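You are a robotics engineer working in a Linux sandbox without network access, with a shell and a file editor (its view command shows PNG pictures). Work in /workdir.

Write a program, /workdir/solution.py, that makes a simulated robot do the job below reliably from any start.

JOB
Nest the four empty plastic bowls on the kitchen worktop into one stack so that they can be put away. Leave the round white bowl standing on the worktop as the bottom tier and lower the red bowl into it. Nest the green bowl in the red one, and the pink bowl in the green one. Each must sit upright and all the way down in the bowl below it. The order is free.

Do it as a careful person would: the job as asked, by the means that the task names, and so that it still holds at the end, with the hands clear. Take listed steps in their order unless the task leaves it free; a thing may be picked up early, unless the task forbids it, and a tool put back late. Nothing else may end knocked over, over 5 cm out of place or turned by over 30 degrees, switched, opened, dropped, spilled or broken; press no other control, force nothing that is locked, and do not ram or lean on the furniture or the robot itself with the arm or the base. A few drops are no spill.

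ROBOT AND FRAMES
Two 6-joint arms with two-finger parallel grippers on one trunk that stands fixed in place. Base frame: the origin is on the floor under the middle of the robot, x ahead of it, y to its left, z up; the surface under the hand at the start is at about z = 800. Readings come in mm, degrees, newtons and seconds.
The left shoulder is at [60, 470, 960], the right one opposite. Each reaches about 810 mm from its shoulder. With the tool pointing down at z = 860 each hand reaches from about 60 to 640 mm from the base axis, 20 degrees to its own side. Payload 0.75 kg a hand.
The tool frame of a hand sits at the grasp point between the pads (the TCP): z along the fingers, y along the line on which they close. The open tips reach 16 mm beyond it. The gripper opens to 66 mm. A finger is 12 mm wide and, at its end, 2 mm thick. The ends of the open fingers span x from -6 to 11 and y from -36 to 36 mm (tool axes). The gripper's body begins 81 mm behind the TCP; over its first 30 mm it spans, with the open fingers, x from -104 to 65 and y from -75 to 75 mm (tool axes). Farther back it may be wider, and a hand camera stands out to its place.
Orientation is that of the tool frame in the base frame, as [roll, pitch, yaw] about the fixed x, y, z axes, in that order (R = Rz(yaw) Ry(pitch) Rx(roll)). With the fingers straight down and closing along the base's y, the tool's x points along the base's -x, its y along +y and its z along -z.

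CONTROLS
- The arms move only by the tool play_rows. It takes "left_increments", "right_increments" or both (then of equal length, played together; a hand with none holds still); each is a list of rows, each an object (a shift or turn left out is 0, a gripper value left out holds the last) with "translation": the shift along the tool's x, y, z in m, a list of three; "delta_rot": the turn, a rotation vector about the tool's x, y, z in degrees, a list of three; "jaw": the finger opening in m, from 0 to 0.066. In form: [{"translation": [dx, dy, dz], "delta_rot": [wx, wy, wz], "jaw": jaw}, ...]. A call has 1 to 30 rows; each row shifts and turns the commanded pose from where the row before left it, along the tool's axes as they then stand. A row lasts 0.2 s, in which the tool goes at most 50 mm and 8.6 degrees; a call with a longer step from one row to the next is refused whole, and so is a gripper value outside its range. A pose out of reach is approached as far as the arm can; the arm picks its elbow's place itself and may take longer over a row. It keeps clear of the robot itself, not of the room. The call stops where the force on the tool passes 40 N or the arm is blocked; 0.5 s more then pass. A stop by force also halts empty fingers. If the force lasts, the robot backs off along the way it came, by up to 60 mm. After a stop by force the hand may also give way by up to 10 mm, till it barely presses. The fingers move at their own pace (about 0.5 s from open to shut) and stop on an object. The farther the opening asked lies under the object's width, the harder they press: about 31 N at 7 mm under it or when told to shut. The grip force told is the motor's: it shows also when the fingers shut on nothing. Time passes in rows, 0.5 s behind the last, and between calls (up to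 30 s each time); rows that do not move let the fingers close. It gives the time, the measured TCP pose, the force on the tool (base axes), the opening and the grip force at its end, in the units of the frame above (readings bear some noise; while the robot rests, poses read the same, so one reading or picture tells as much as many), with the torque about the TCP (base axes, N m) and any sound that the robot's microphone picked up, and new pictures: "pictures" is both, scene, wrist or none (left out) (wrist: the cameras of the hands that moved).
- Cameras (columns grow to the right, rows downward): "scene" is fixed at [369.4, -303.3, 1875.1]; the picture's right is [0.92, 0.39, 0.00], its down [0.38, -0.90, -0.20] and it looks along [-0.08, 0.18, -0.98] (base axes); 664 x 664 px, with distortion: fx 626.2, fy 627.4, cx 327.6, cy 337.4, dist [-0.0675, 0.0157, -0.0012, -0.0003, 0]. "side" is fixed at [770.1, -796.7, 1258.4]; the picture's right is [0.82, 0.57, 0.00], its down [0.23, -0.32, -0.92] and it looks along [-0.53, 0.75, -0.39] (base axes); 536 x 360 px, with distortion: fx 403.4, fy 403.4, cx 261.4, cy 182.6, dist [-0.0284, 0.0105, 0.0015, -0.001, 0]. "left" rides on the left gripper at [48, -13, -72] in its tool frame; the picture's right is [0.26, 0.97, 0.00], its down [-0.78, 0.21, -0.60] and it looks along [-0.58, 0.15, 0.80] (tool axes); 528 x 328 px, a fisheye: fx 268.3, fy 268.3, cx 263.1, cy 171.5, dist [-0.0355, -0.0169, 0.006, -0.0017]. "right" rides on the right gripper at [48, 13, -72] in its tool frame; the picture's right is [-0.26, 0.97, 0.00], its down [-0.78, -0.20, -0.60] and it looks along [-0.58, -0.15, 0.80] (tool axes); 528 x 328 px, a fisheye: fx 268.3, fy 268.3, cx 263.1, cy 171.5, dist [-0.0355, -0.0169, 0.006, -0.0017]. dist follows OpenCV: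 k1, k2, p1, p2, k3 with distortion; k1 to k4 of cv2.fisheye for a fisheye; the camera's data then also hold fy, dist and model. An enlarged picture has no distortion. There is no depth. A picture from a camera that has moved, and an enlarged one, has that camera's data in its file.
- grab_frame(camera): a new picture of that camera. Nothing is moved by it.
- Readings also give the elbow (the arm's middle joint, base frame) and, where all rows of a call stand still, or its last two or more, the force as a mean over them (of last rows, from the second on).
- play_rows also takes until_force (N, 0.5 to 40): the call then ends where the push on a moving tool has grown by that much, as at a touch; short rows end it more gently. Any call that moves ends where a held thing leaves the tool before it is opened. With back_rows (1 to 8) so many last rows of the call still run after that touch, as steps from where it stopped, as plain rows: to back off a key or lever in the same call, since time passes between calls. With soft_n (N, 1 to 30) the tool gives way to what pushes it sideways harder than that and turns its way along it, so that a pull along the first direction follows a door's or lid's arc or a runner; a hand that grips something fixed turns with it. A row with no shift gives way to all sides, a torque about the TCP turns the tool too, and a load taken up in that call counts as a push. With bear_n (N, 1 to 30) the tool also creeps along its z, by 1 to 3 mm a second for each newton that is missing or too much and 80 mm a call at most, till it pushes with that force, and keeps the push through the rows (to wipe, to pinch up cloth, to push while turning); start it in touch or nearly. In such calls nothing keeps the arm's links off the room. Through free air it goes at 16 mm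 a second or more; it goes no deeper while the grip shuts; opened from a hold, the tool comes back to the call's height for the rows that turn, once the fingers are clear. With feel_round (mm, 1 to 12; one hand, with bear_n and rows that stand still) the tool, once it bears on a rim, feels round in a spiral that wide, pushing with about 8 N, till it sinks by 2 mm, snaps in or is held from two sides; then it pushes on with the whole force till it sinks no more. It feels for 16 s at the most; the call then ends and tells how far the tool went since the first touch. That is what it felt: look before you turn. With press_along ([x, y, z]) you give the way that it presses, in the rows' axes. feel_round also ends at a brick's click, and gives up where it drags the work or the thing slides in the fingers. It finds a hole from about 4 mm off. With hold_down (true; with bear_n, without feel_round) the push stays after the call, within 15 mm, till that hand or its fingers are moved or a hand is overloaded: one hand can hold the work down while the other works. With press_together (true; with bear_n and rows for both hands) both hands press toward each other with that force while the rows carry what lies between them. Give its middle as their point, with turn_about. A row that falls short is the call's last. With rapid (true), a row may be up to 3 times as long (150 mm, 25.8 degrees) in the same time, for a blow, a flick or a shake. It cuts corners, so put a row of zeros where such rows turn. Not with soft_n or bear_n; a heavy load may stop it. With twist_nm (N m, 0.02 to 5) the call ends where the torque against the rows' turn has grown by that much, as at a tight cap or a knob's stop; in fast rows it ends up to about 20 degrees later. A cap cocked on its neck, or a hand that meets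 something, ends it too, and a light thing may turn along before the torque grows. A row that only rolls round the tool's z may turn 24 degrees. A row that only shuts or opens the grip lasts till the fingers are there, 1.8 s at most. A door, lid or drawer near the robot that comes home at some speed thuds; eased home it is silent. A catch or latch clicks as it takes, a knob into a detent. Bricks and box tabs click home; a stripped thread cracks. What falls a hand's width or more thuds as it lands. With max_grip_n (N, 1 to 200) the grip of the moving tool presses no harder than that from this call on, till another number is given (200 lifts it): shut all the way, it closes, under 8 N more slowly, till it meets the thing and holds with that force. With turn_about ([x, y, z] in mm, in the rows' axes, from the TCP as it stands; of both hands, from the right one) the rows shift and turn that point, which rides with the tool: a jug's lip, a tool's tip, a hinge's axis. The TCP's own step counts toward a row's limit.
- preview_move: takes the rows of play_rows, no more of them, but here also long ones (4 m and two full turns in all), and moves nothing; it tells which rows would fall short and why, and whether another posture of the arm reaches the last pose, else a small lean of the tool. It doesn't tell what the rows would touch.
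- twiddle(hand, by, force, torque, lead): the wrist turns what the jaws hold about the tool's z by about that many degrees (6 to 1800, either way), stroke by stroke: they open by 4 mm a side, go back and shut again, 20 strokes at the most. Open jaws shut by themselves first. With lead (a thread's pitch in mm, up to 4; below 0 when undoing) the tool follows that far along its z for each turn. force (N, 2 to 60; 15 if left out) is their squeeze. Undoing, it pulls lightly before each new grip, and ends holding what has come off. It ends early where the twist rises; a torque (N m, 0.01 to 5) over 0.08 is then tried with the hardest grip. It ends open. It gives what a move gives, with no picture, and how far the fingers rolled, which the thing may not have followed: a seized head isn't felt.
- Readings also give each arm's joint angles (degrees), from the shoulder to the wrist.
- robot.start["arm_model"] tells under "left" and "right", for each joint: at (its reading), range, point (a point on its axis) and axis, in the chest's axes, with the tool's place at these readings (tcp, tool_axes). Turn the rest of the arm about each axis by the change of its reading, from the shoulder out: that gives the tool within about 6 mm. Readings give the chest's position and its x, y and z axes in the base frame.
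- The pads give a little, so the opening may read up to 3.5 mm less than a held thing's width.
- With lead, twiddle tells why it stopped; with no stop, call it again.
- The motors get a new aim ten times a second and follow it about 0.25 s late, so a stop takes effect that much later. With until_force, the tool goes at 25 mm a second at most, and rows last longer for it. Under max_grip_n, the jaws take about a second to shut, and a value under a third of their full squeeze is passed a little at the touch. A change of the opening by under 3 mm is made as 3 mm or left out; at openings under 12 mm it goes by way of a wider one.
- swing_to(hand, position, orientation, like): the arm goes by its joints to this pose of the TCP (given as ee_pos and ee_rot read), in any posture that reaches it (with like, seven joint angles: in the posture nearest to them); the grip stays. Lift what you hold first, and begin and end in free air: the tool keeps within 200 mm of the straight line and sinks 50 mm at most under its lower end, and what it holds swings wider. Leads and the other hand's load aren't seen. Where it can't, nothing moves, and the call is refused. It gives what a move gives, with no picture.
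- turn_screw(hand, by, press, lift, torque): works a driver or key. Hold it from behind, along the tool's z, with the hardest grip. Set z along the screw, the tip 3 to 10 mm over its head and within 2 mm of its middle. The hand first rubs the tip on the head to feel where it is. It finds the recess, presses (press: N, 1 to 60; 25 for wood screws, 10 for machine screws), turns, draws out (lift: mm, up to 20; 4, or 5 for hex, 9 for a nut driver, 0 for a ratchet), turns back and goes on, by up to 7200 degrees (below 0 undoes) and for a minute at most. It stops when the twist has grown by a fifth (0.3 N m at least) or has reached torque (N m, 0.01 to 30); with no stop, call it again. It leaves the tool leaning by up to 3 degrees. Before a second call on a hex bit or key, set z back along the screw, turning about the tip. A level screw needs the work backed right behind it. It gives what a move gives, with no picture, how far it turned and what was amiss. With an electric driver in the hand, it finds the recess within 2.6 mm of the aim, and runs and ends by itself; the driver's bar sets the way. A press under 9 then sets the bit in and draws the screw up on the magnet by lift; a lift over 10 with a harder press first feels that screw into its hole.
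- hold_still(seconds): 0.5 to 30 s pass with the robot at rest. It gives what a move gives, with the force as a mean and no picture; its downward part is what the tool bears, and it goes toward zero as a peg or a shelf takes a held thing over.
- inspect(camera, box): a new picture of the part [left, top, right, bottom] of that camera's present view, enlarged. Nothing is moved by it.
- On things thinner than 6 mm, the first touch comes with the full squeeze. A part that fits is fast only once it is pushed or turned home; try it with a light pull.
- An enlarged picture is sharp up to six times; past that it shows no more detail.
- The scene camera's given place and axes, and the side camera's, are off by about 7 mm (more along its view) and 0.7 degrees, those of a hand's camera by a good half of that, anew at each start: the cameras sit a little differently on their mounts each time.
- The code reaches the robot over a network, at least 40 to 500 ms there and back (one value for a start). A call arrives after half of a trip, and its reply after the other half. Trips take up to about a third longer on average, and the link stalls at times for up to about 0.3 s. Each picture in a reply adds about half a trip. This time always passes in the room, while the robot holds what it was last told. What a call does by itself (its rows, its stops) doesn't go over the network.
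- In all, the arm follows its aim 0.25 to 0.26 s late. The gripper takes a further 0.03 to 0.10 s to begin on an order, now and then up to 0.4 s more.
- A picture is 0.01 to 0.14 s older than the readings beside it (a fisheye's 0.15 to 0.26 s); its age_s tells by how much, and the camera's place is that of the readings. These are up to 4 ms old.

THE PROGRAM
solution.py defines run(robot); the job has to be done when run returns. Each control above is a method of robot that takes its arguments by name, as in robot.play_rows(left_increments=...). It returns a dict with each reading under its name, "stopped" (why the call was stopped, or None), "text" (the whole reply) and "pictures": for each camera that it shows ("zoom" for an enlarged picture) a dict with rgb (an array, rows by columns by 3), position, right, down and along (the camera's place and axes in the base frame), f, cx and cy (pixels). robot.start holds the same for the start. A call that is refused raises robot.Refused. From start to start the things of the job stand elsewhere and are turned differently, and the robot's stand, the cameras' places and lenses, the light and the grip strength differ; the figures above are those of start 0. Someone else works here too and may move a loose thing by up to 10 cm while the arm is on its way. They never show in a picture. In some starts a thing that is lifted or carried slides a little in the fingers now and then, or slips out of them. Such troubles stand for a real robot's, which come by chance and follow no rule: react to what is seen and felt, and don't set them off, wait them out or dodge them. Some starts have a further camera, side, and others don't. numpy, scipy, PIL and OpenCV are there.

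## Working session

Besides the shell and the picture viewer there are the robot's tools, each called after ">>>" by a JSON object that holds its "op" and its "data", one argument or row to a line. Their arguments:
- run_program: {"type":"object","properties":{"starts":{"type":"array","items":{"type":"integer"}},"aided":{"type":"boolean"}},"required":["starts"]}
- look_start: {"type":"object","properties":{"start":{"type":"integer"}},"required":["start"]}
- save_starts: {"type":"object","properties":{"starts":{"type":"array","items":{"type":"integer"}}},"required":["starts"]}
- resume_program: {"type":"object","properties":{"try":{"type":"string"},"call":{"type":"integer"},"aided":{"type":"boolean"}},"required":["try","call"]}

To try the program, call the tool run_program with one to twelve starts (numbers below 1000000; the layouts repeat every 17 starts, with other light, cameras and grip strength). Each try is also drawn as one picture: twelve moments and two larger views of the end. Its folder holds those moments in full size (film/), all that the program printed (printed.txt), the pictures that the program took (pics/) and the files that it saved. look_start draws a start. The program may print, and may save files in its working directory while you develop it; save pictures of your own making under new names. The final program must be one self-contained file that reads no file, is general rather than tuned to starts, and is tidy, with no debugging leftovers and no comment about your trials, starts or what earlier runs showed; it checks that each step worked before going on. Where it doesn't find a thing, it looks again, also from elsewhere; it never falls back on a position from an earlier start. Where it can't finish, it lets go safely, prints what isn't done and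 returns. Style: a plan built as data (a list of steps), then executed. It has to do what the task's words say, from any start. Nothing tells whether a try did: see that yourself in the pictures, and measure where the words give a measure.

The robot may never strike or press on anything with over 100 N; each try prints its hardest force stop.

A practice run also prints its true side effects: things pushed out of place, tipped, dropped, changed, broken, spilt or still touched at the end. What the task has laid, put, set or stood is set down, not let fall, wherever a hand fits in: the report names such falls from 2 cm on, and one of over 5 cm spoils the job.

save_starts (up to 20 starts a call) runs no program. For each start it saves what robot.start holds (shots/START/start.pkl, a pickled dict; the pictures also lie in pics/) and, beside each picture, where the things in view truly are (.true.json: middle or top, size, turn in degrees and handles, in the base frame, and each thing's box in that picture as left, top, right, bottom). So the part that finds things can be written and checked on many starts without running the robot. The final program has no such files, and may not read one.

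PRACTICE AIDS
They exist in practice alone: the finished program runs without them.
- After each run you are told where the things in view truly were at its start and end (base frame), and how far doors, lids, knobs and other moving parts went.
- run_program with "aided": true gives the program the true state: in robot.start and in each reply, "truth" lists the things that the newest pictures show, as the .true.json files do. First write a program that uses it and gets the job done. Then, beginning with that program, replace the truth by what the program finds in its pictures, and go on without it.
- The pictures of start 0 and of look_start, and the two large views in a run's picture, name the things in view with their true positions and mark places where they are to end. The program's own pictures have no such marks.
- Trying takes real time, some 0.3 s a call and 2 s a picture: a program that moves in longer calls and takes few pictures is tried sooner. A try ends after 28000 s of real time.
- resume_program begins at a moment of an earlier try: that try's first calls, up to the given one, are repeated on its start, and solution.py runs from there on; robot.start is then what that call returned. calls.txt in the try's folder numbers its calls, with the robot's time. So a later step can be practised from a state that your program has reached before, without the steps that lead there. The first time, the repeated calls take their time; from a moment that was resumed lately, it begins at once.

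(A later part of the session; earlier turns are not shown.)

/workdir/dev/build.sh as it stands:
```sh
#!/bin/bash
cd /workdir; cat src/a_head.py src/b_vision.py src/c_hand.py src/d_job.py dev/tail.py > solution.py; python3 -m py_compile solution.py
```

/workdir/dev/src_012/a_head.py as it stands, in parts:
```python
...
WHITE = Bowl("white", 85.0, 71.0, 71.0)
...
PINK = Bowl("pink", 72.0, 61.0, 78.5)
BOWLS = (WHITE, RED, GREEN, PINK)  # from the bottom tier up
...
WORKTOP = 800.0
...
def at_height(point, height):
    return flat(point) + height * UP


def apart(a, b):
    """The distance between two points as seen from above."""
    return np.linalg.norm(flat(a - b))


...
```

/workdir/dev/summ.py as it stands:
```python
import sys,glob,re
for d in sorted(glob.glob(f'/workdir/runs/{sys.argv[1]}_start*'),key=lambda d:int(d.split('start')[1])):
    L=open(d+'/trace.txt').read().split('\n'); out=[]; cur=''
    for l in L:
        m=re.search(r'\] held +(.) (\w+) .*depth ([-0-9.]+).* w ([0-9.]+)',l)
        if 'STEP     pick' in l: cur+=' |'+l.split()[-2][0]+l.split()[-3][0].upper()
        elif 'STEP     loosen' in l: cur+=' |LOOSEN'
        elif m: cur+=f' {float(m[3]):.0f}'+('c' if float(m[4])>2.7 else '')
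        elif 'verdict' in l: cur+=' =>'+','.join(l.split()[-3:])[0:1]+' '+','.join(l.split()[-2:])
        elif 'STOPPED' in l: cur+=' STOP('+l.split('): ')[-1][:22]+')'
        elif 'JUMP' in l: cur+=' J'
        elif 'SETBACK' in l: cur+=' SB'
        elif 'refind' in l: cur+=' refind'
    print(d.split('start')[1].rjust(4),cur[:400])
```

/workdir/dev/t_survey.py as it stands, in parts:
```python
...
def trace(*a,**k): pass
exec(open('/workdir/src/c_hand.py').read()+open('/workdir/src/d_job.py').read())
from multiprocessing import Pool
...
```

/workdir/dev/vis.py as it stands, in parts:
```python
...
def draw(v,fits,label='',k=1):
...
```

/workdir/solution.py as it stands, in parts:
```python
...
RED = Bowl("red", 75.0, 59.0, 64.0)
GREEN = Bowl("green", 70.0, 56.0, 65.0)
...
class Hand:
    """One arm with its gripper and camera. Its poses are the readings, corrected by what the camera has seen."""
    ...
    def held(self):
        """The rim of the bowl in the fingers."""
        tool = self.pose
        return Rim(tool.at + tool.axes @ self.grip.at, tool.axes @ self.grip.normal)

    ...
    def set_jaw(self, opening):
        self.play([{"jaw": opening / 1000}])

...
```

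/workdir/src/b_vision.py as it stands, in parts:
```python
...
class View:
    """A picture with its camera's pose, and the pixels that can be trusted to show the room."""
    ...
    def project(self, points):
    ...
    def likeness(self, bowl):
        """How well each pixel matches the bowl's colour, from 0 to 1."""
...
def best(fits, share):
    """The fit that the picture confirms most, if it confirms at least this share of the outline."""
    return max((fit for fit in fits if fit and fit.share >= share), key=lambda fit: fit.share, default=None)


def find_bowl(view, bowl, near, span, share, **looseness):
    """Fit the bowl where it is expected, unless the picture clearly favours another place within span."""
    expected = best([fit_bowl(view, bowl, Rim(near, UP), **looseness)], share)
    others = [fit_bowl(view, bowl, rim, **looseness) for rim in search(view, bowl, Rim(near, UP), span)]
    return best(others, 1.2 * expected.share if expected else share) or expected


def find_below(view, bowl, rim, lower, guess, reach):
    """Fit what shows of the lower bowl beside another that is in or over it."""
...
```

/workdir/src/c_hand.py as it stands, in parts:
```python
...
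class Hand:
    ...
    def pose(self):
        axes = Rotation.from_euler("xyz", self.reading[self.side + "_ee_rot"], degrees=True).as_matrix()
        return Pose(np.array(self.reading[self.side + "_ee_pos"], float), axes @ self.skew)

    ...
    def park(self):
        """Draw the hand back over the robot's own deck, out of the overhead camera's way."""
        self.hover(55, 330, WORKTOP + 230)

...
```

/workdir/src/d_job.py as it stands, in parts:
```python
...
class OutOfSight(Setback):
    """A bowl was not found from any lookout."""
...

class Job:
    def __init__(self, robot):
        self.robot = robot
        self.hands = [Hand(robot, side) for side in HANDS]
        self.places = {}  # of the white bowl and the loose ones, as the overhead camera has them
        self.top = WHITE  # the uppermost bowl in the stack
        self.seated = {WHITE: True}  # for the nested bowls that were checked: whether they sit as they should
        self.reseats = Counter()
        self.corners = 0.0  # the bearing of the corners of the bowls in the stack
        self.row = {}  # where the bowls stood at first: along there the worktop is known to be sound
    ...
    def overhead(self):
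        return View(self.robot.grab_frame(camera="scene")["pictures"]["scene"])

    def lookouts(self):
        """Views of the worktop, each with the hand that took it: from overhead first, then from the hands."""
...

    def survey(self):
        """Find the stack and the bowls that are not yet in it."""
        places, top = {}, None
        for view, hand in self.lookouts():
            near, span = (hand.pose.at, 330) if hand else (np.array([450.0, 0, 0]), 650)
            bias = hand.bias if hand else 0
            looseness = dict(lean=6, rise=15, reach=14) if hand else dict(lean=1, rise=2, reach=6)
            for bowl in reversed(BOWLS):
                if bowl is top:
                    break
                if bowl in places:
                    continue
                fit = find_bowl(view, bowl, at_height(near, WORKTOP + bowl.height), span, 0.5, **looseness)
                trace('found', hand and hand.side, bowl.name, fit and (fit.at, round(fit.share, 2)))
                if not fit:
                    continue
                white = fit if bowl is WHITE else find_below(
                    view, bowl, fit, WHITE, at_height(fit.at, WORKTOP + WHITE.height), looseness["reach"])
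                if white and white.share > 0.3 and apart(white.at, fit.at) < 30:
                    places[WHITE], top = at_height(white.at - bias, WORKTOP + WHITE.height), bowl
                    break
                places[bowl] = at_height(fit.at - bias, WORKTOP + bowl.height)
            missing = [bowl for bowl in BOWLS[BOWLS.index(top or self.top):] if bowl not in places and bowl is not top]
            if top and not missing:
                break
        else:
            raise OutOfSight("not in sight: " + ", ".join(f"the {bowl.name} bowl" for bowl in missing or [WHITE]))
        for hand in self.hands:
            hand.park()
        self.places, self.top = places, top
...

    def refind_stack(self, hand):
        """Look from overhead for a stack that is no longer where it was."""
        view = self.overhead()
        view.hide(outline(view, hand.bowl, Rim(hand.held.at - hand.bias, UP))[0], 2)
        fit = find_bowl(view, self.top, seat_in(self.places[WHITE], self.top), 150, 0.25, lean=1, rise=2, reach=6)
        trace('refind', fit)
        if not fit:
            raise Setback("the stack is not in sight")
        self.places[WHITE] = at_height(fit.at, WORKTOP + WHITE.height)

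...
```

```bash
cd /workdir && cat > /tmp/v.py <<'EOF'
exec(open('/workdir/dev/vis.py').read())
import glob
def load(f):
    d=json.load(open(f[:-3]+'json')); d['rgb']=cv2.imread(f)[:,:,::-1].copy(); return d
f='runs/016_start129/pics/122_scene.png'; p=load(f); print({k:v for k,v in p.items() if k!='rgb'})
v=View(p); ims=[]
for z in (861,878):
    fit=find_bowl(v,PINK,np.array([450,0,z]),650,0.2,lean=1,rise=2,reach=6); print(fit)
    c=v.project(fit.at).astype(int); im=draw(v,[(PINK,fit)],k=4)[(c[1]-75)*4:(c[1]+75)*4,(c[0]-75)*4:(c[0]+75)*4]; ims.append(im)
ims.append(cv2.resize(cv2.cvtColor((v.likeness(PINK)*255).astype(np.uint8),cv2.COLOR_GRAY2BGR)[c[1]-75:c[1]+75,c[0]-75:c[0]+75],None,fx=4,fy=4))
cv2.imwrite('pics/m.png',np.hstack(ims))
EOF
python3 /tmp/v.py
```

```text
{'position': [342.8, -200.8, 1891.9], 'right': [0.6963, -0.7178, 0.0], 'down': [-0.7074, -0.6862, -0.1694], 'along': [0.1216, 0.118, -0.9855], 'f': 694.4, 'cx': 327.6, 'cy': 337.4, 'fy': 695.7, 'dist': [-0.0675, 0.0157, -0.0012, -0.0003, 0], 'model': 'radial', 'age_s': 0.06}
Fit(at=array([512.1, -93.8, 861.4]), normal=array([-0.,  0.,  1.]), share=np.float64(0.49166666666666664), seen=np.float64(0.6583333333333333))
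Fit(at=array([510.2, -93.4, 880.9]), normal=array([-0., -0.,  1.]), share=np.float64(1.0), seen=np.float64(1.0))
```

View /workdir/pics/m.png

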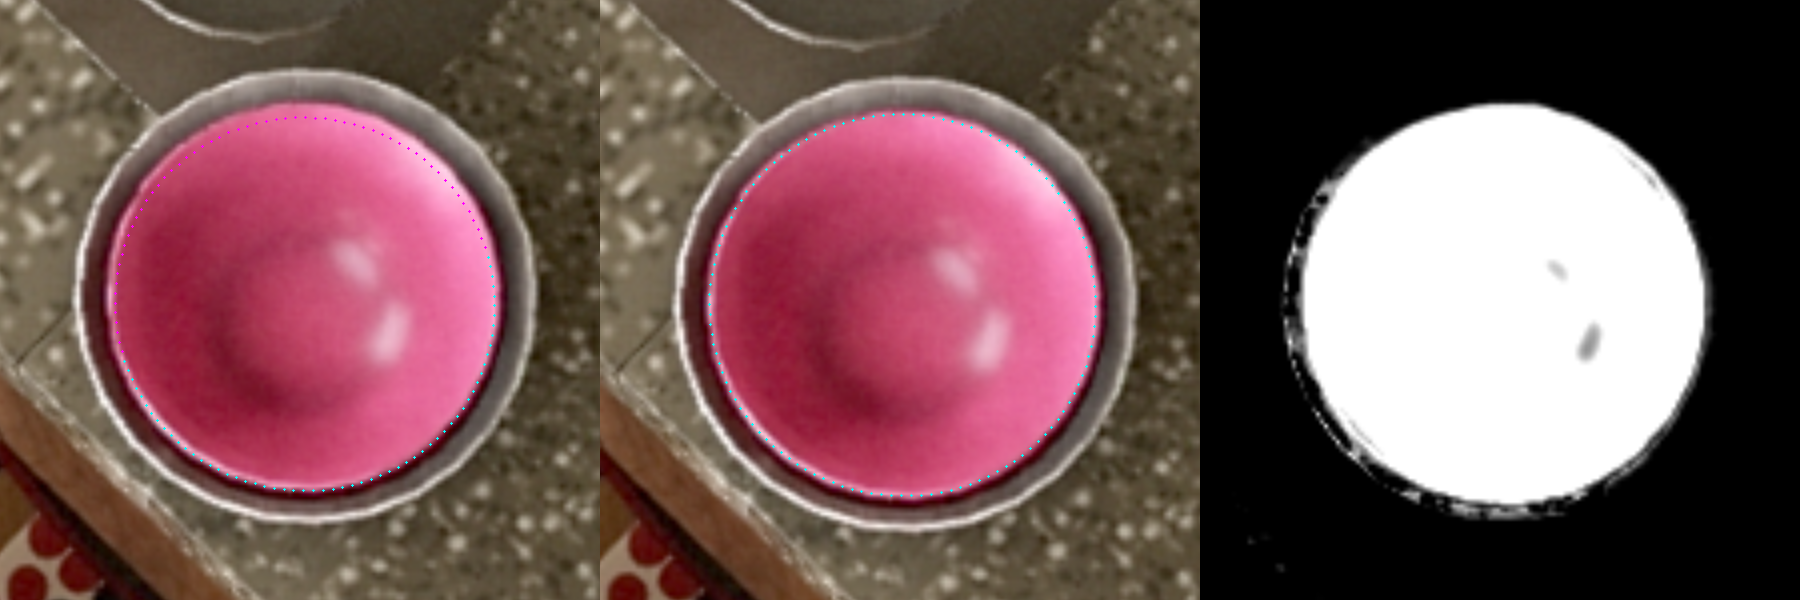

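```bash
cd /workdir && python3 - <<'EOF'
p='src/d_job.py'; s=open(p).read()
a=s.index('    def survey('); b=s.index('    def refind_stack(')
s=s[:a]+'''    def survey(self):
        """Find the stack and the bowls that are not yet in it."""
        places, top = {}, self.top
        for view, hand in self.lookouts():
            for bowl in reversed(BOWLS):
                if bowl not in places:
                    places.update(locate(view, hand, bowl))
            if WHITE in places:
                top = [bowl for bowl in BOWLS if bowl in places and apart(places[bowl], places[WHITE]) < 30][-1]
            wanted = (WHITE, *BOWLS[BOWLS.index(top) + 1:])
            missing = [f"the {bowl.name} bowl" for bowl in wanted if bowl not in places]
            if not missing:
                break
        else:
            raise OutOfSight("not in sight: " + ", ".join(missing))
        for hand in self.hands:
            hand.park()
        self.places, self.top = {bowl: places[bowl] for bowl in wanted}, top
        self.row = {**self.places, **self.row}
        trace('survey', self.top.name)

'''+s[b:]
s=s.replace('''class Job:
''','''def locate(view, hand, bowl):
    """The bowl's place, and the white one's if it is in that, from a hand's view or (with no hand) from overhead."""
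    if hand:
        near, span, bias, looseness = hand.pose.at, 330, hand.bias, dict(lean=6, rise=15, reach=14)
    else:
        near, span, bias, looseness = np.array([450.0, 0, 0]), 650, 0, dict(lean=1, rise=2, reach=6)
    fit = best([find_bowl(view, bowl, at_height(near, WORKTOP + height), span, 0.5, **looseness)
                for height in sorted({bowl.height, bowl.seat})], 0.5)
    trace('found', hand and hand.side, bowl.name, fit and (fit.at, round(fit.share, 2)))
    fits = {bowl: fit} if fit else {}
    if fit and bowl is not WHITE:
        white = find_below(view, bowl, fit, WHITE, at_height(fit.at, WORKTOP + WHITE.height), looseness["reach"])
        if white and white.share > 0.3 and apart(white.at, fit.at) < 30:
            fits[WHITE] = white
    return {found: at_height(rim.at - bias, WORKTOP + found.height) for found, rim in fits.items()}


class Job:
''')
open(p,'w').write(s)
EOF
cat > dev/t_survey2.py <<'EOF'
exec(open('/workdir/dev/vis.py').read())
import glob
SH={}
def trace(tag,*a,**k):
    if tag=='found': SH[a[1]]=a[2] and a[2][1]
exec(open('/workdir/src/c_hand.py').read()+open('/workdir/src/d_job.py').read())
from multiprocessing import Pool
def load(f):
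    d=json.load(open(f[:-3]+'json')); d['rgb']=cv2.imread(f)[:,:,::-1].copy(); return d
def one(f):
    v=View(load(f)); places={}; SH.clear()
    for b in reversed(BOWLS):
        if b not in places: places.update(locate(v,None,b))
    top=[b for b in BOWLS if b in places and WHITE in places and apart(places[b],places[WHITE])<30]
    return f.split('/')[1]+' '+f.split('/')[-1][:3], top[-1].name if top else None, ''.join(b.name[0] for b in BOWLS if b in places), min(float(x) for x in SH.values() if x)
if __name__=='__main__':
    fs=sorted(sum([[f for f in glob.glob(f'runs/{r}_start*/pics/*_scene.png') if '/000_' not in f] for r in sys.argv[1:]],[]))
    R=Pool(2).map(one,fs)
    from collections import Counter
    print(Counter(r[1:3] for r in R))
    for r in R:
        if r[3]<0.75 or r[1:3] not in (('white','wrgp'),('pink','wp')): print(r)
EOF
time python3 dev/t_survey2.py 012 013 014 015 016
```

```text
multiprocessing.pool.RemoteTraceback: 
"""
Traceback (most recent call last):
  File "/workdir/dev/t_survey2.py", line 15, in one
    return f.split('/')[1]+' '+f.split('/')[-1][:3], top[-1].name if top else None, ''.join(b.name[0] for b in BOWLS if b in places), min(float(x) for x in SH.values() if x)
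                                                                                                                                      ~~~^^^^^^^^^^^^^^^^^^^^^^^^^^^^^^^^^^^^
ValueError: min() iterable argument is empty
"""

The above exception was the direct cause of the following exception:

Traceback (most recent call last):
  File "/workdir/dev/t_survey2.py", line 18, in <module>
    R=Pool(2).map(one,fs)
ValueError: min() iterable argument is empty

real	1m36.993s
user	2m45.556s
sys	0m7.244s
```

```bash
cd /workdir && sed -i 's/min(float(x) for x in SH.values() if x)/min((float(x) for x in SH.values() if x),default=0)/' dev/t_survey2.py && time python3 dev/t_survey2.py 012 013 014 015 016
```

```text
Counter({('pink', 'wp'): 95, ('white', 'wrgp'): 61, ('green', 'wgp'): 16, ('red', 'wrp'): 9, ('white', 'wgp'): 5, ('green', 'wg'): 3, ('white', 'w'): 1, (None, ''): 1, ('red', 'wrgp'): 1})
('012_start15 026', 'white', 'wgp', 0.9)
('012_start16 055', 'red', 'wrp', 0.84)
('012_start16 099', 'pink', 'wp', 0.71)
('012_start18 080', 'green', 'wg', 0.89)
('012_start18 098', 'pink', 'wp', 0.66)
('012_start18 102', 'pink', 'wp', 0.66)
('012_start18 106', 'pink', 'wp', 0.65)
('012_start19 071', 'red', 'wrp', 0.92)
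('012_start20 029', 'white', 'wgp', 0.99)
('012_start20 122', 'green', 'wg', 0.99)
('012_start22 080', 'green', 'wgp', 0.56)
('012_start25 084', 'green', 'wgp', 0.53)
('012_start25 102', 'pink', 'wp', 0.67)
('012_start25 106', 'pink', 'wp', 0.67)
('012_start25 110', 'pink', 'wp', 0.68)
('012_start27 084', 'red', 'wrp', 0.93)
('012_start30 026', 'white', 'wgp', 0.98)
('012_start30 130', 'green', 'wgp', 0.8)
('012_start31 062', 'red', 'wrp', 0.86)
('012_start31 108', 'pink', 'wp', 0.61)
('012_start31 132', 'pink', 'wp', 0.71)
('012_start33 051', 'red', 'wrp', 0.73)
('012_start38 026', 'white', 'wrgp', 0.57)
('012_start38 072', 'green', 'wgp', 0.75)
('013_start18 083', 'green', 'wgp', 0.51)
('013_start18 105', 'pink', 'wp', 0.7)
('013_start20 028', 'white', 'wgp', 0.98)
('013_start22 083', 'green', 'wgp', 0.57)
('013_start25 082', 'green', 'wgp', 0.55)
('013_start25 100', 'pink', 'wp', 0.64)
('013_start27 080', 'red', 'wrp', 0.91)
('013_start27 128', 'pink', 'wp', 0.71)
('013_start35 052', 'red', 'wrp', 0.98)
('013_start35 098', 'pink', 'wp', 0.73)
('013_start35 117', 'white', 'w', 0.57)
('013_start35 127', 'green', 'wgp', 0.98)
('013_start36 028', 'white', 'wgp', 0.98)
('013_start37 108', 'green', 'wg', 0.74)
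('013_start37 124', 'pink', 'wp', 0.74)
('013_start40 057', 'red', 'wrp', 0.79)
('013_start40 075', 'green', 'wgp', 0.99)
('013_start40 080', 'green', 'wgp', 1.0)
('013_start40 094', 'green', 'wgp', 0.94)
('013_start40 125', 'pink', 'wp', 0.67)
('013_start41 086', 'green', 'wgp', 0.56)
('013_start43 085', 'green', 'wgp', 0.51)
('013_start43 103', 'pink', 'wp', 0.72)
('013_start43 121', None, '', 0)
('013_start43 132', 'green', 'wgp', 0.98)
('013_start44 078', 'red', 'wrp', 0.8)
('015_start113 050', 'red', 'wrgp', 0.92)
('015_start123 066', 'green', 'wgp', 0.97)
('016_start131 089', 'green', 'wgp', 0.79)
real	1m41.495s
user	3m10.817s
sys	0m8.331s
```

```bash
cd /workdir && cat > dev/faults2.py <<'EOF'

# forced slip-outs
_done = set()
def _k(job): return int(abs(job.robot.start['right_ee_pos'][0]) * 10)
_measure, _carry = Hand.measure_grip, Job.carry
def _drop(hand):
    _done.add(1); trace('DROP', hand.bowl.name, hand.held.at)
    hand.set_jaw(14); hand.set_jaw(0)
def measure(self, view):
    k = int(abs(self.robot.start['right_ee_pos'][0]) * 10)
    self.count = getattr(self, 'count', Counter()); self.count[self.bowl] += 1
    ok = _measure(self, view)
    if not _done and self.bowl is (RED, GREEN, PINK)[k % 3] and self.count[self.bowl] == 1 + (k // 3) % 2:
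        _drop(self)
    return ok
Hand.measure_grip = measure
EOF
dev/build.sh && cat dev/faults2.py >> solution.py && python3 -m py_compile solution.py && echo ok
```

```text
ok
```

>>> {"op": "run_program", "data": {
  "starts": [45,46,47,48,49,50,51,52,53,54],
  "aided": true
}}

```text
start 45: the program ran to its end; ended at 138 s after 79 calls; force stops 0; side effects: none; picture: runs/017_start45/film.png
truly, at the start (base frame, mm): soup bowl middle [405.0, -305.0, 830.0], turned 122.0 degrees; soup bowl middle [405.0, -100.0, 836.0], turned -90.0 degrees; dessert bowl middle [400.0, 80.0, 828.0], turned -90.0 degrees; coconut bowl middle [395.0, 277.0, 831.0], turned 167.0 degrees; steel fork middle [725.0, -100.0, 889.0], turned -178.0 degrees; rice paddle middle [760.0, -110.0, 899.0], turned 0.0 degrees; cutlery holder middle [750.0, -103.0, 850.0], turned -90.0 degrees; egg middle [757.0, -343.0, 823.0], turned -5.0 degrees
truly, at the end (base frame, mm): soup bowl middle [402.0, -101.0, 834.0], turned 129.0 degrees; soup bowl middle [403.0, -103.0, 836.0], turned -91.0 degrees; dessert bowl middle [402.0, -101.0, 836.0], turned -85.0 degrees; coconut bowl middle [402.0, -101.0, 848.0], turned 131.0 degrees
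Setback: the red bowl is no longer in the hand
The four bowls are nested.

start 46: the program ran to its end; ended at 214 s after 114 calls; force stops 0; side effects: none; picture: runs/017_start46/film.png
truly, at the start (base frame, mm): soup bowl middle [555.0, -281.0, 830.0], turned -86.0 degrees; soup bowl middle [557.0, -81.0, 836.0], turned 85.0 degrees; dessert bowl middle [508.0, 131.0, 828.0], turned -92.0 degrees; coconut bowl middle [495.0, 388.0, 831.0], turned -162.0 degrees
truly, at the end (base frame, mm): soup bowl middle [549.0, -83.0, 834.0], turned -62.0 degrees; soup bowl middle [550.0, -83.0, 836.0], turned 87.0 degrees; dessert bowl middle [549.0, -83.0, 836.0], turned -100.0 degrees; coconut bowl middle [549.0, -83.0, 848.0], turned 152.0 degrees
truly, parts that move: bike handlebar turns from -60 (shut) to 60 (open) degrees: -42 at the start, -42 to -42 on the way, -42 at the end
The four bowls are nested.

start 47: the program ran to its end; ended at 147 s after 110 calls; force stops 0; side effects: none; picture: runs/017_start47/film.png
truly, at the start (base frame, mm): soup bowl middle [465.0, -334.0, 830.0], turned -178.0 degrees; soup bowl middle [455.0, -150.0, 836.0], turned -90.0 degrees; dessert bowl middle [450.0, 30.0, 828.0], turned -90.0 degrees; coconut bowl middle [449.0, 266.0, 831.0], turned -53.0 degrees
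truly, at the end (base frame, mm): soup bowl middle [452.0, -153.0, 834.0], turned -162.0 degrees; soup bowl middle [453.0, -151.0, 836.0], turned -90.0 degrees; dessert bowl middle [452.0, -153.0, 836.0], turned -88.0 degrees; coconut bowl middle [452.0, -153.0, 848.0], turned -88.0 degrees
truly, parts that move: bike handlebar turns from -60 (shut) to 60 (open) degrees: -42 at the start, -42 to -42 on the way, -42 at the end
Setback: the right hand was stopped in row 6 (right hand): the held thing left the tool; the commanded pose is now the measured one
The four bowls are nested.

start 48: the program ran to its end; ended at 197 s after 131 calls; force stops 0; side effects: none; picture: runs/017_start48/film.png
truly, at the start (base frame, mm): soup bowl middle [475.0, -329.0, 830.0], turned 86.0 degrees; soup bowl middle [405.0, -100.0, 836.0], turned -90.0 degrees; dessert bowl middle [400.0, 80.0, 828.0], turned -90.0 degrees; coconut bowl middle [391.0, 265.0, 831.0], turned -177.0 degrees
truly, at the end (base frame, mm): soup bowl middle [392.0, -108.0, 834.0], turned 75.0 degrees; soup bowl middle [392.0, -109.0, 836.0], turned -98.0 degrees; dessert bowl middle [393.0, -108.0, 839.0], turned -83.0 degrees; coconut bowl middle [392.0, -108.0, 850.0], turned -155.0 degrees
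Setback: the red bowl is no longer in the hand
Setback: the green bowl does not sit upright and all the way down in the stack
Setback: the green bowl lies too deep in the stack to be pinched again
Setback: the pink bowl does not sit upright and all the way down in the stack
Setback: the pink bowl does not sit upright and all the way down in the stack
Not done: the green bowl was not seen to sit upright and all the way down

start 49: the program ran to its end; ended at 147 s after 94 calls; force stops 0; side effects: none; picture: runs/017_start49/film.png
truly, at the start (base frame, mm): soup bowl middle [496.0, -410.0, 830.0], turned -150.0 degrees; soup bowl middle [437.0, -146.0, 836.0], turned -91.0 degrees; dessert bowl middle [387.0, 29.0, 828.0], turned -88.0 degrees; coconut bowl middle [395.0, 304.0, 831.0], turned 169.0 degrees
truly, at the end (base frame, mm): soup bowl middle [429.0, -149.0, 834.0], turned -125.0 degrees; soup bowl middle [430.0, -148.0, 836.0], turned -88.0 degrees; dessert bowl middle [429.0, -149.0, 836.0], turned -124.0 degrees; coconut bowl middle [429.0, -149.0, 848.0], turned 128.0 degrees
truly, parts that move: bike handlebar turns from -60 (shut) to 60 (open) degrees: -42 at the start, -42 to -42 on the way, -42 at the end
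The four bowls are nested.

start 50: the program ran to its end; ended at 111 s after 79 calls; force stops 0; side effects: none; picture: runs/017_start50/film.png
truly, at the start (base frame, mm): soup bowl middle [507.0, -340.0, 830.0], turned -27.0 degrees; soup bowl middle [455.0, -100.0, 836.0], turned -90.0 degrees; dessert bowl middle [462.0, 131.0, 828.0], turned -5.0 degrees; coconut bowl middle [456.0, 309.0, 831.0], turned 97.0 degrees
truly, at the end (base frame, mm): soup bowl middle [455.0, -97.0, 834.0], turned -19.0 degrees; soup bowl middle [454.0, -98.0, 836.0], turned -91.0 degrees; dessert bowl middle [455.0, -97.0, 836.0], turned -14.0 degrees; coconut bowl middle [455.0, -97.0, 848.0], turned 58.0 degrees
truly, parts that move: bike handlebar turns from -60 (shut) to 60 (open) degrees: -42 at the start, -42 to -42 on the way, -42 at the end
Setback: the red bowl is no longer in the hand
The four bowls are nested.

start 51: the program ran to its end; ended at 133 s after 78 calls; force stops 0; side effects: none; picture: runs/017_start51/film.png
truly, at the start (base frame, mm): soup bowl middle [414.0, -336.0, 830.0], turned -141.0 degrees; soup bowl middle [405.0, -100.0, 836.0], turned -90.0 degrees; dessert bowl middle [383.0, 89.0, 828.0], turned -85.0 degrees; coconut bowl middle [400.0, 250.0, 831.0], turned -90.0 degrees; steel fork middle [725.0, -100.0, 889.0], turned -178.0 degrees
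truly, at the end (base frame, mm): soup bowl middle [405.0, -97.0, 834.0], turned -119.0 degrees; soup bowl middle [405.0, -98.0, 836.0], turned -89.0 degrees; dessert bowl middle [405.0, -97.0, 836.0], turned -79.0 degrees; coconut bowl middle [405.0, -97.0, 848.0], turned -115.0 degrees
Setback: the red bowl is no longer in the hand
The four bowls are nested.

start 52: the program ran to its end; ended at 142 s after 76 calls; force stops 0; side effects: none; picture: runs/017_start52/film.png
truly, at the start (base frame, mm): soup bowl middle [428.0, -360.0, 830.0], turned -151.0 degrees; soup bowl middle [405.0, -100.0, 836.0], turned -90.0 degrees; dessert bowl middle [400.0, 80.0, 828.0], turned -90.0 degrees; coconut bowl middle [400.0, 250.0, 831.0], turned -90.0 degrees
truly, at the end (base frame, mm): soup bowl middle [404.0, -103.0, 834.0], turned -118.0 degrees; soup bowl middle [405.0, -103.0, 836.0], turned -90.0 degrees; dessert bowl middle [404.0, -102.0, 836.0], turned -81.0 degrees; coconut bowl middle [404.0, -102.0, 848.0], turned -117.0 degrees
Setback: the pink bowl is no longer in the hand
The four bowls are nested.

start 53: the program ran to its end; ended at 138 s after 95 calls; force stops 0; side effects: none; picture: runs/017_start53/film.png
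truly, at the start (base frame, mm): soup bowl middle [474.0, -374.0, 830.0], turned -171.0 degrees; soup bowl middle [466.0, -142.0, 836.0], turned 21.0 degrees; dessert bowl middle [436.0, 61.0, 828.0], turned -88.0 degrees; coconut bowl middle [455.0, 315.0, 831.0], turned -85.0 degrees
truly, at the end (base frame, mm): soup bowl middle [459.0, -133.0, 834.0], turned -159.0 degrees; soup bowl middle [460.0, -132.0, 836.0], turned 20.0 degrees; dessert bowl middle [459.0, -133.0, 836.0], turned -122.0 degrees; coconut bowl middle [459.0, -133.0, 848.0], turned -122.0 degrees
truly, parts that move: bike handlebar turns from -60 (shut) to 60 (open) degrees: -42 at the start, -42 to -42 on the way, -42 at the end
The four bowls are nested.

start 54: the program ran to its end; ended at 140 s after 99 calls; force stops 0; side effects: none; picture: runs/017_start54/film.png
truly, at the start (base frame, mm): soup bowl middle [500.0, -401.0, 830.0], turned -83.0 degrees; soup bowl middle [587.0, -120.0, 836.0], turned -103.0 degrees; dessert bowl middle [450.0, 80.0, 828.0], turned -90.0 degrees; coconut bowl middle [446.0, 316.0, 831.0], turned -179.0 degrees
truly, at the end (base frame, mm): soup bowl middle [578.0, -125.0, 834.0], turned -67.0 degrees; soup bowl middle [580.0, -125.0, 836.0], turned -103.0 degrees; dessert bowl middle [578.0, -126.0, 837.0], turned -94.0 degrees; coconut bowl middle [578.0, -126.0, 849.0], turned 122.0 degrees
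truly, parts that move: bike handlebar turns from -60 (shut) to 60 (open) degrees: -42 at the start, -42 to -42 on the way, -42 at the end
The four bowls are nested.
```

```bash
cd /workdir && python3 dev/summ.py 017; for s in 46 47 49 53 54; do echo "== $s"; grep -v "  mv " runs/017_start$s/trace.txt | grep -A7 DROP | cut -c1-200; done
```

```text
  45  |rR 27 28 SB =>T 0.3,1.0 |gR 26 28 27 =>T -0.5,1.7 |pL 27 28 28 =>T -0.7,1.8
  46  |rR 30c 31c 30c =>T -0.4,1.1 |gL 27 27 |gR 29c 31c J 28c 27c =>T -0.5,1.6 |pL 27 16 16 |pR 27c 30c J 29c 28c =>T -1.1,2.1
  47  |rR 29 STOP(the held thing left th) SB |rR 26 20 20 =>T -1.8,1.1 |gR 26 26 25 =>T -1.0,1.8 |pL 26 21 21 |pR 31 31 24 =>T -0.0,2.5
  48  |rR 29 36 SB =>T -0.7,0.6 |gR 26 26 26 =>F 4.4,2.6 =>F 3.6,1.8 SB |LOOSEN SB |pL 30c 30c 30c =>F 2.4,0.9 =>T 1.4,1.9 =>F 2.0,0.7 SB |LOOSEN 8 8 =>F 5.5,0.7 =>F 7.0,1.0 SB |LOOSEN 19c 19c =>T 0.9,1.0
  49  |rR 28 8 10 =>T -0.6,0.4 |gR 28c 30c 29c =>T -0.5,1.8 |pL 30 30 29 |pR 28 30 28 =>T -1.5,0.4
  50  |rR 31 20 SB =>T -2.1,1.7 |gR 25 25 26 =>T -0.9,2.0 |pL 31 31 31 =>T -0.7,1.6
  51  |rR 27 27 SB =>T -1.1,1.6 |gR 26 26 26 =>T 1.9,3.8 |pL 30 30 31 =>T -0.9,2.0
  52  |rR 27 28 22 =>T -0.6,1.3 |gR 24 26 27 =>T -0.6,2.0 |pL 28 30 SB =>T -1.6,1.9
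  53  |rR 31 8 9 =>T -1.9,1.4 |gR 31c 29c 31c =>T -0.7,2.2 |pL 31c 28c 28c |pR 27 25 27 =>T -1.6,1.2
  54  |rR 30 29 31 =>T -0.6,1.4 |gR 31c 10 10 =>T -0.1,1.4 |pL 26 26 26 |pR 27 30 29 =>T -1.1,1.0
== 46
[ 40  79.8] DROP     green [493.9  90.2 949.7]
[ 44  86.3] held     l green None
[ 45  89.0] release   | r[552 -81 863]t0y-61 w[552 -81 871]t0y87 g[483  97 858]t3y-93 p[495 388 861]t0y-162
[ 46  90.3] opened    | r[552 -81 863]t0y-61 w[552 -81 871]t0y87 g[475 104 863]t13y-93 p[495 388 861]t0y-162
[ 47  92.8] out       | r[552 -81 863]t0y-61 w[552 -81 871]t0y87 g[469 109 856]t0y-92 p[495 388 861]t0y-162
[ 48  96.5] STEP     pick right green None
[ 50 100.7] sight    r green sh 0.78/0.88 at [467.  103.1 852.1] n [ 0.6 -0.5] err [-2.  -5.9 -3.6] tilt 0
[ 52 104.0] sight    r green sh 0.74/0.82 at [469.4 102.5 852.9] n [-0.2  0.2] err [ 0.4 -6.5 -2.8] tilt 0
== 47
[ 17  30.4] DROP     red [ 463.7 -337.3  873.7]
[ 19  32.3] STEP     nest right red None
[ 19  32.3] aside    0.0 18.0
   STOPPED 20 stopped in row 6 (right hand): the held thing left the tool; the commanded pose is now the measured one
[ 20  34.4] SETBACK  the right hand was stopped in row 6 (right hand): the held thing left the tool; the commanded pose is now the measured one | r[ 431 -350  859]t0y178 w[ 455 -150  871]t0y-90 g[450 
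[ 23  37.6] found    None pink (array([437.8, 256.8, 877.3]), np.float64(0.86))
[ 23  37.6] found    None green (array([441.4,  29.9, 863.7]), np.float64(0.92))
[ 23  37.6] found    None red (array([ 426.2, -343.7,  857.3]), np.float64(0.75))
== 49
[ 16  32.2] DROP     red [ 494.1 -411.7  872.4]
[ 18  35.4] STEP     nest right red None
[ 18  35.4] aside    0.0 18.0
[ 19  37.3] lifted    | r[ 503 -419  934]t2y-154 w[ 437 -146  871]t0y-91 g[387  29 856]t0y-88 p[395 304 861]t0y169
[ 21  40.7] held     r red   sh 0.32/0.54 at [ 450.4 -150.4  933.8] n [0.6 0.3] err [ 1.4 -2.4 -3.4] tilt 1 depth 8.5 tool [ 13.3 -63.1  34.5] [  3.5 -22. ] w 2.2
[ 21  40.7] base     r white sh 0.25/0.25 at [ 438.  -148.3  868.6] n [0. 0.] err [ 1.  -2.3 -2.7] tilt 0 rel [12.4 -2.  65.3] true [12. -2. 66.]
[ 21  40.7] aside    0.0 18.0
[ 23  43.5] held     r red   sh 0.30/0.53 at [ 437.2 -149.6  887.3] n [0.4 0.4] err [ 0.2 -1.6 -2. ] tilt 0 depth 10.0 tool [ 13.  -62.9  33.6] [  3.5 -22.5] w 2.2
== 53
[ 16  31.1] DROP     red [ 474.3 -387.4  877.2]
[ 18  33.4] STEP     nest right red None
[ 18  33.4] aside    0.0 18.0
[ 19  35.2] lifted    | r[ 481 -378  929]t8y171 w[ 466 -142  871]t0y21 g[436  61 856]t0y-88 p[455 315 861]t0y-85
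[ 21  38.3] held     r red   sh 0.26/0.46 at [ 465.2 -130.3  929.9] n [-4.2  8.7] err [-0.8  3.7 -0.4] tilt 10 depth 8.4 tool [  2.5 -63.9  34.6] [ -5.  -22.1] w 2.2
[ 21  38.3] base     r white sh 0.18/0.18 at [ 466.  -126.8  870. ] n [0. 0.] err [ 1.   0.2 -1.2] tilt 0 rel [-0.9 -3.5 59.9] true [ 1. -7. 59.]
[ 21  38.3] aside    0.0 18.0
[ 23  40.6] held     r red   sh 0.26/0.47 at [ 462.6 -124.8  887.2] n [0.2 0.8] err [ 0.6  0.2 -2.1] tilt 0 depth 8.6 tool [  1.7 -63.8  34.6] [ -5.3 -22.3] w 2.2
== 54
[ 38  59.6] DROP     green [454.3  71.6 866.4]
[ 40  62.2] STEP     nest right green None
[ 40  62.2] aside    0.9230486669748927 18.0
[ 41  64.0] lifted    | r[ 583 -119  863]t0y-68 w[ 583 -121  871]t0y-102 g[450  86 934]t6y-74 p[446 316 861]t0y-179
[ 44  68.1] held     r green sh 0.26/0.54 at [ 584.4 -123.4  931. ] n [-4.1  4.4] err [ 0.4 -1.4 -6.7] tilt 5 depth 9.7 tool [ -4.9 -59.6  30.3] [ -5.4 -20.6] w 2.3
[ 44  68.1] base     r white sh 0.20/0.20 at [ 584.1 -125.2  865.4] n [ 0. -0.] err [ 1.1 -4.2 -5.9] tilt 0 rel [ 0.3  1.8 65.6] true [ 1.  -1.  66.5]
[ 44  68.1] aside    0.07564225999756502 18.0
[ 46  70.3] held     r green sh 0.26/0.54 at [ 583.5 -126.8  887.3] n [0.2 0.4] err [ 0.5 -1.8 -7.5] tilt 1 depth 10.3 tool [ -5.  -59.5  29.9] [ -5.4 -20.9] w 2.3
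```

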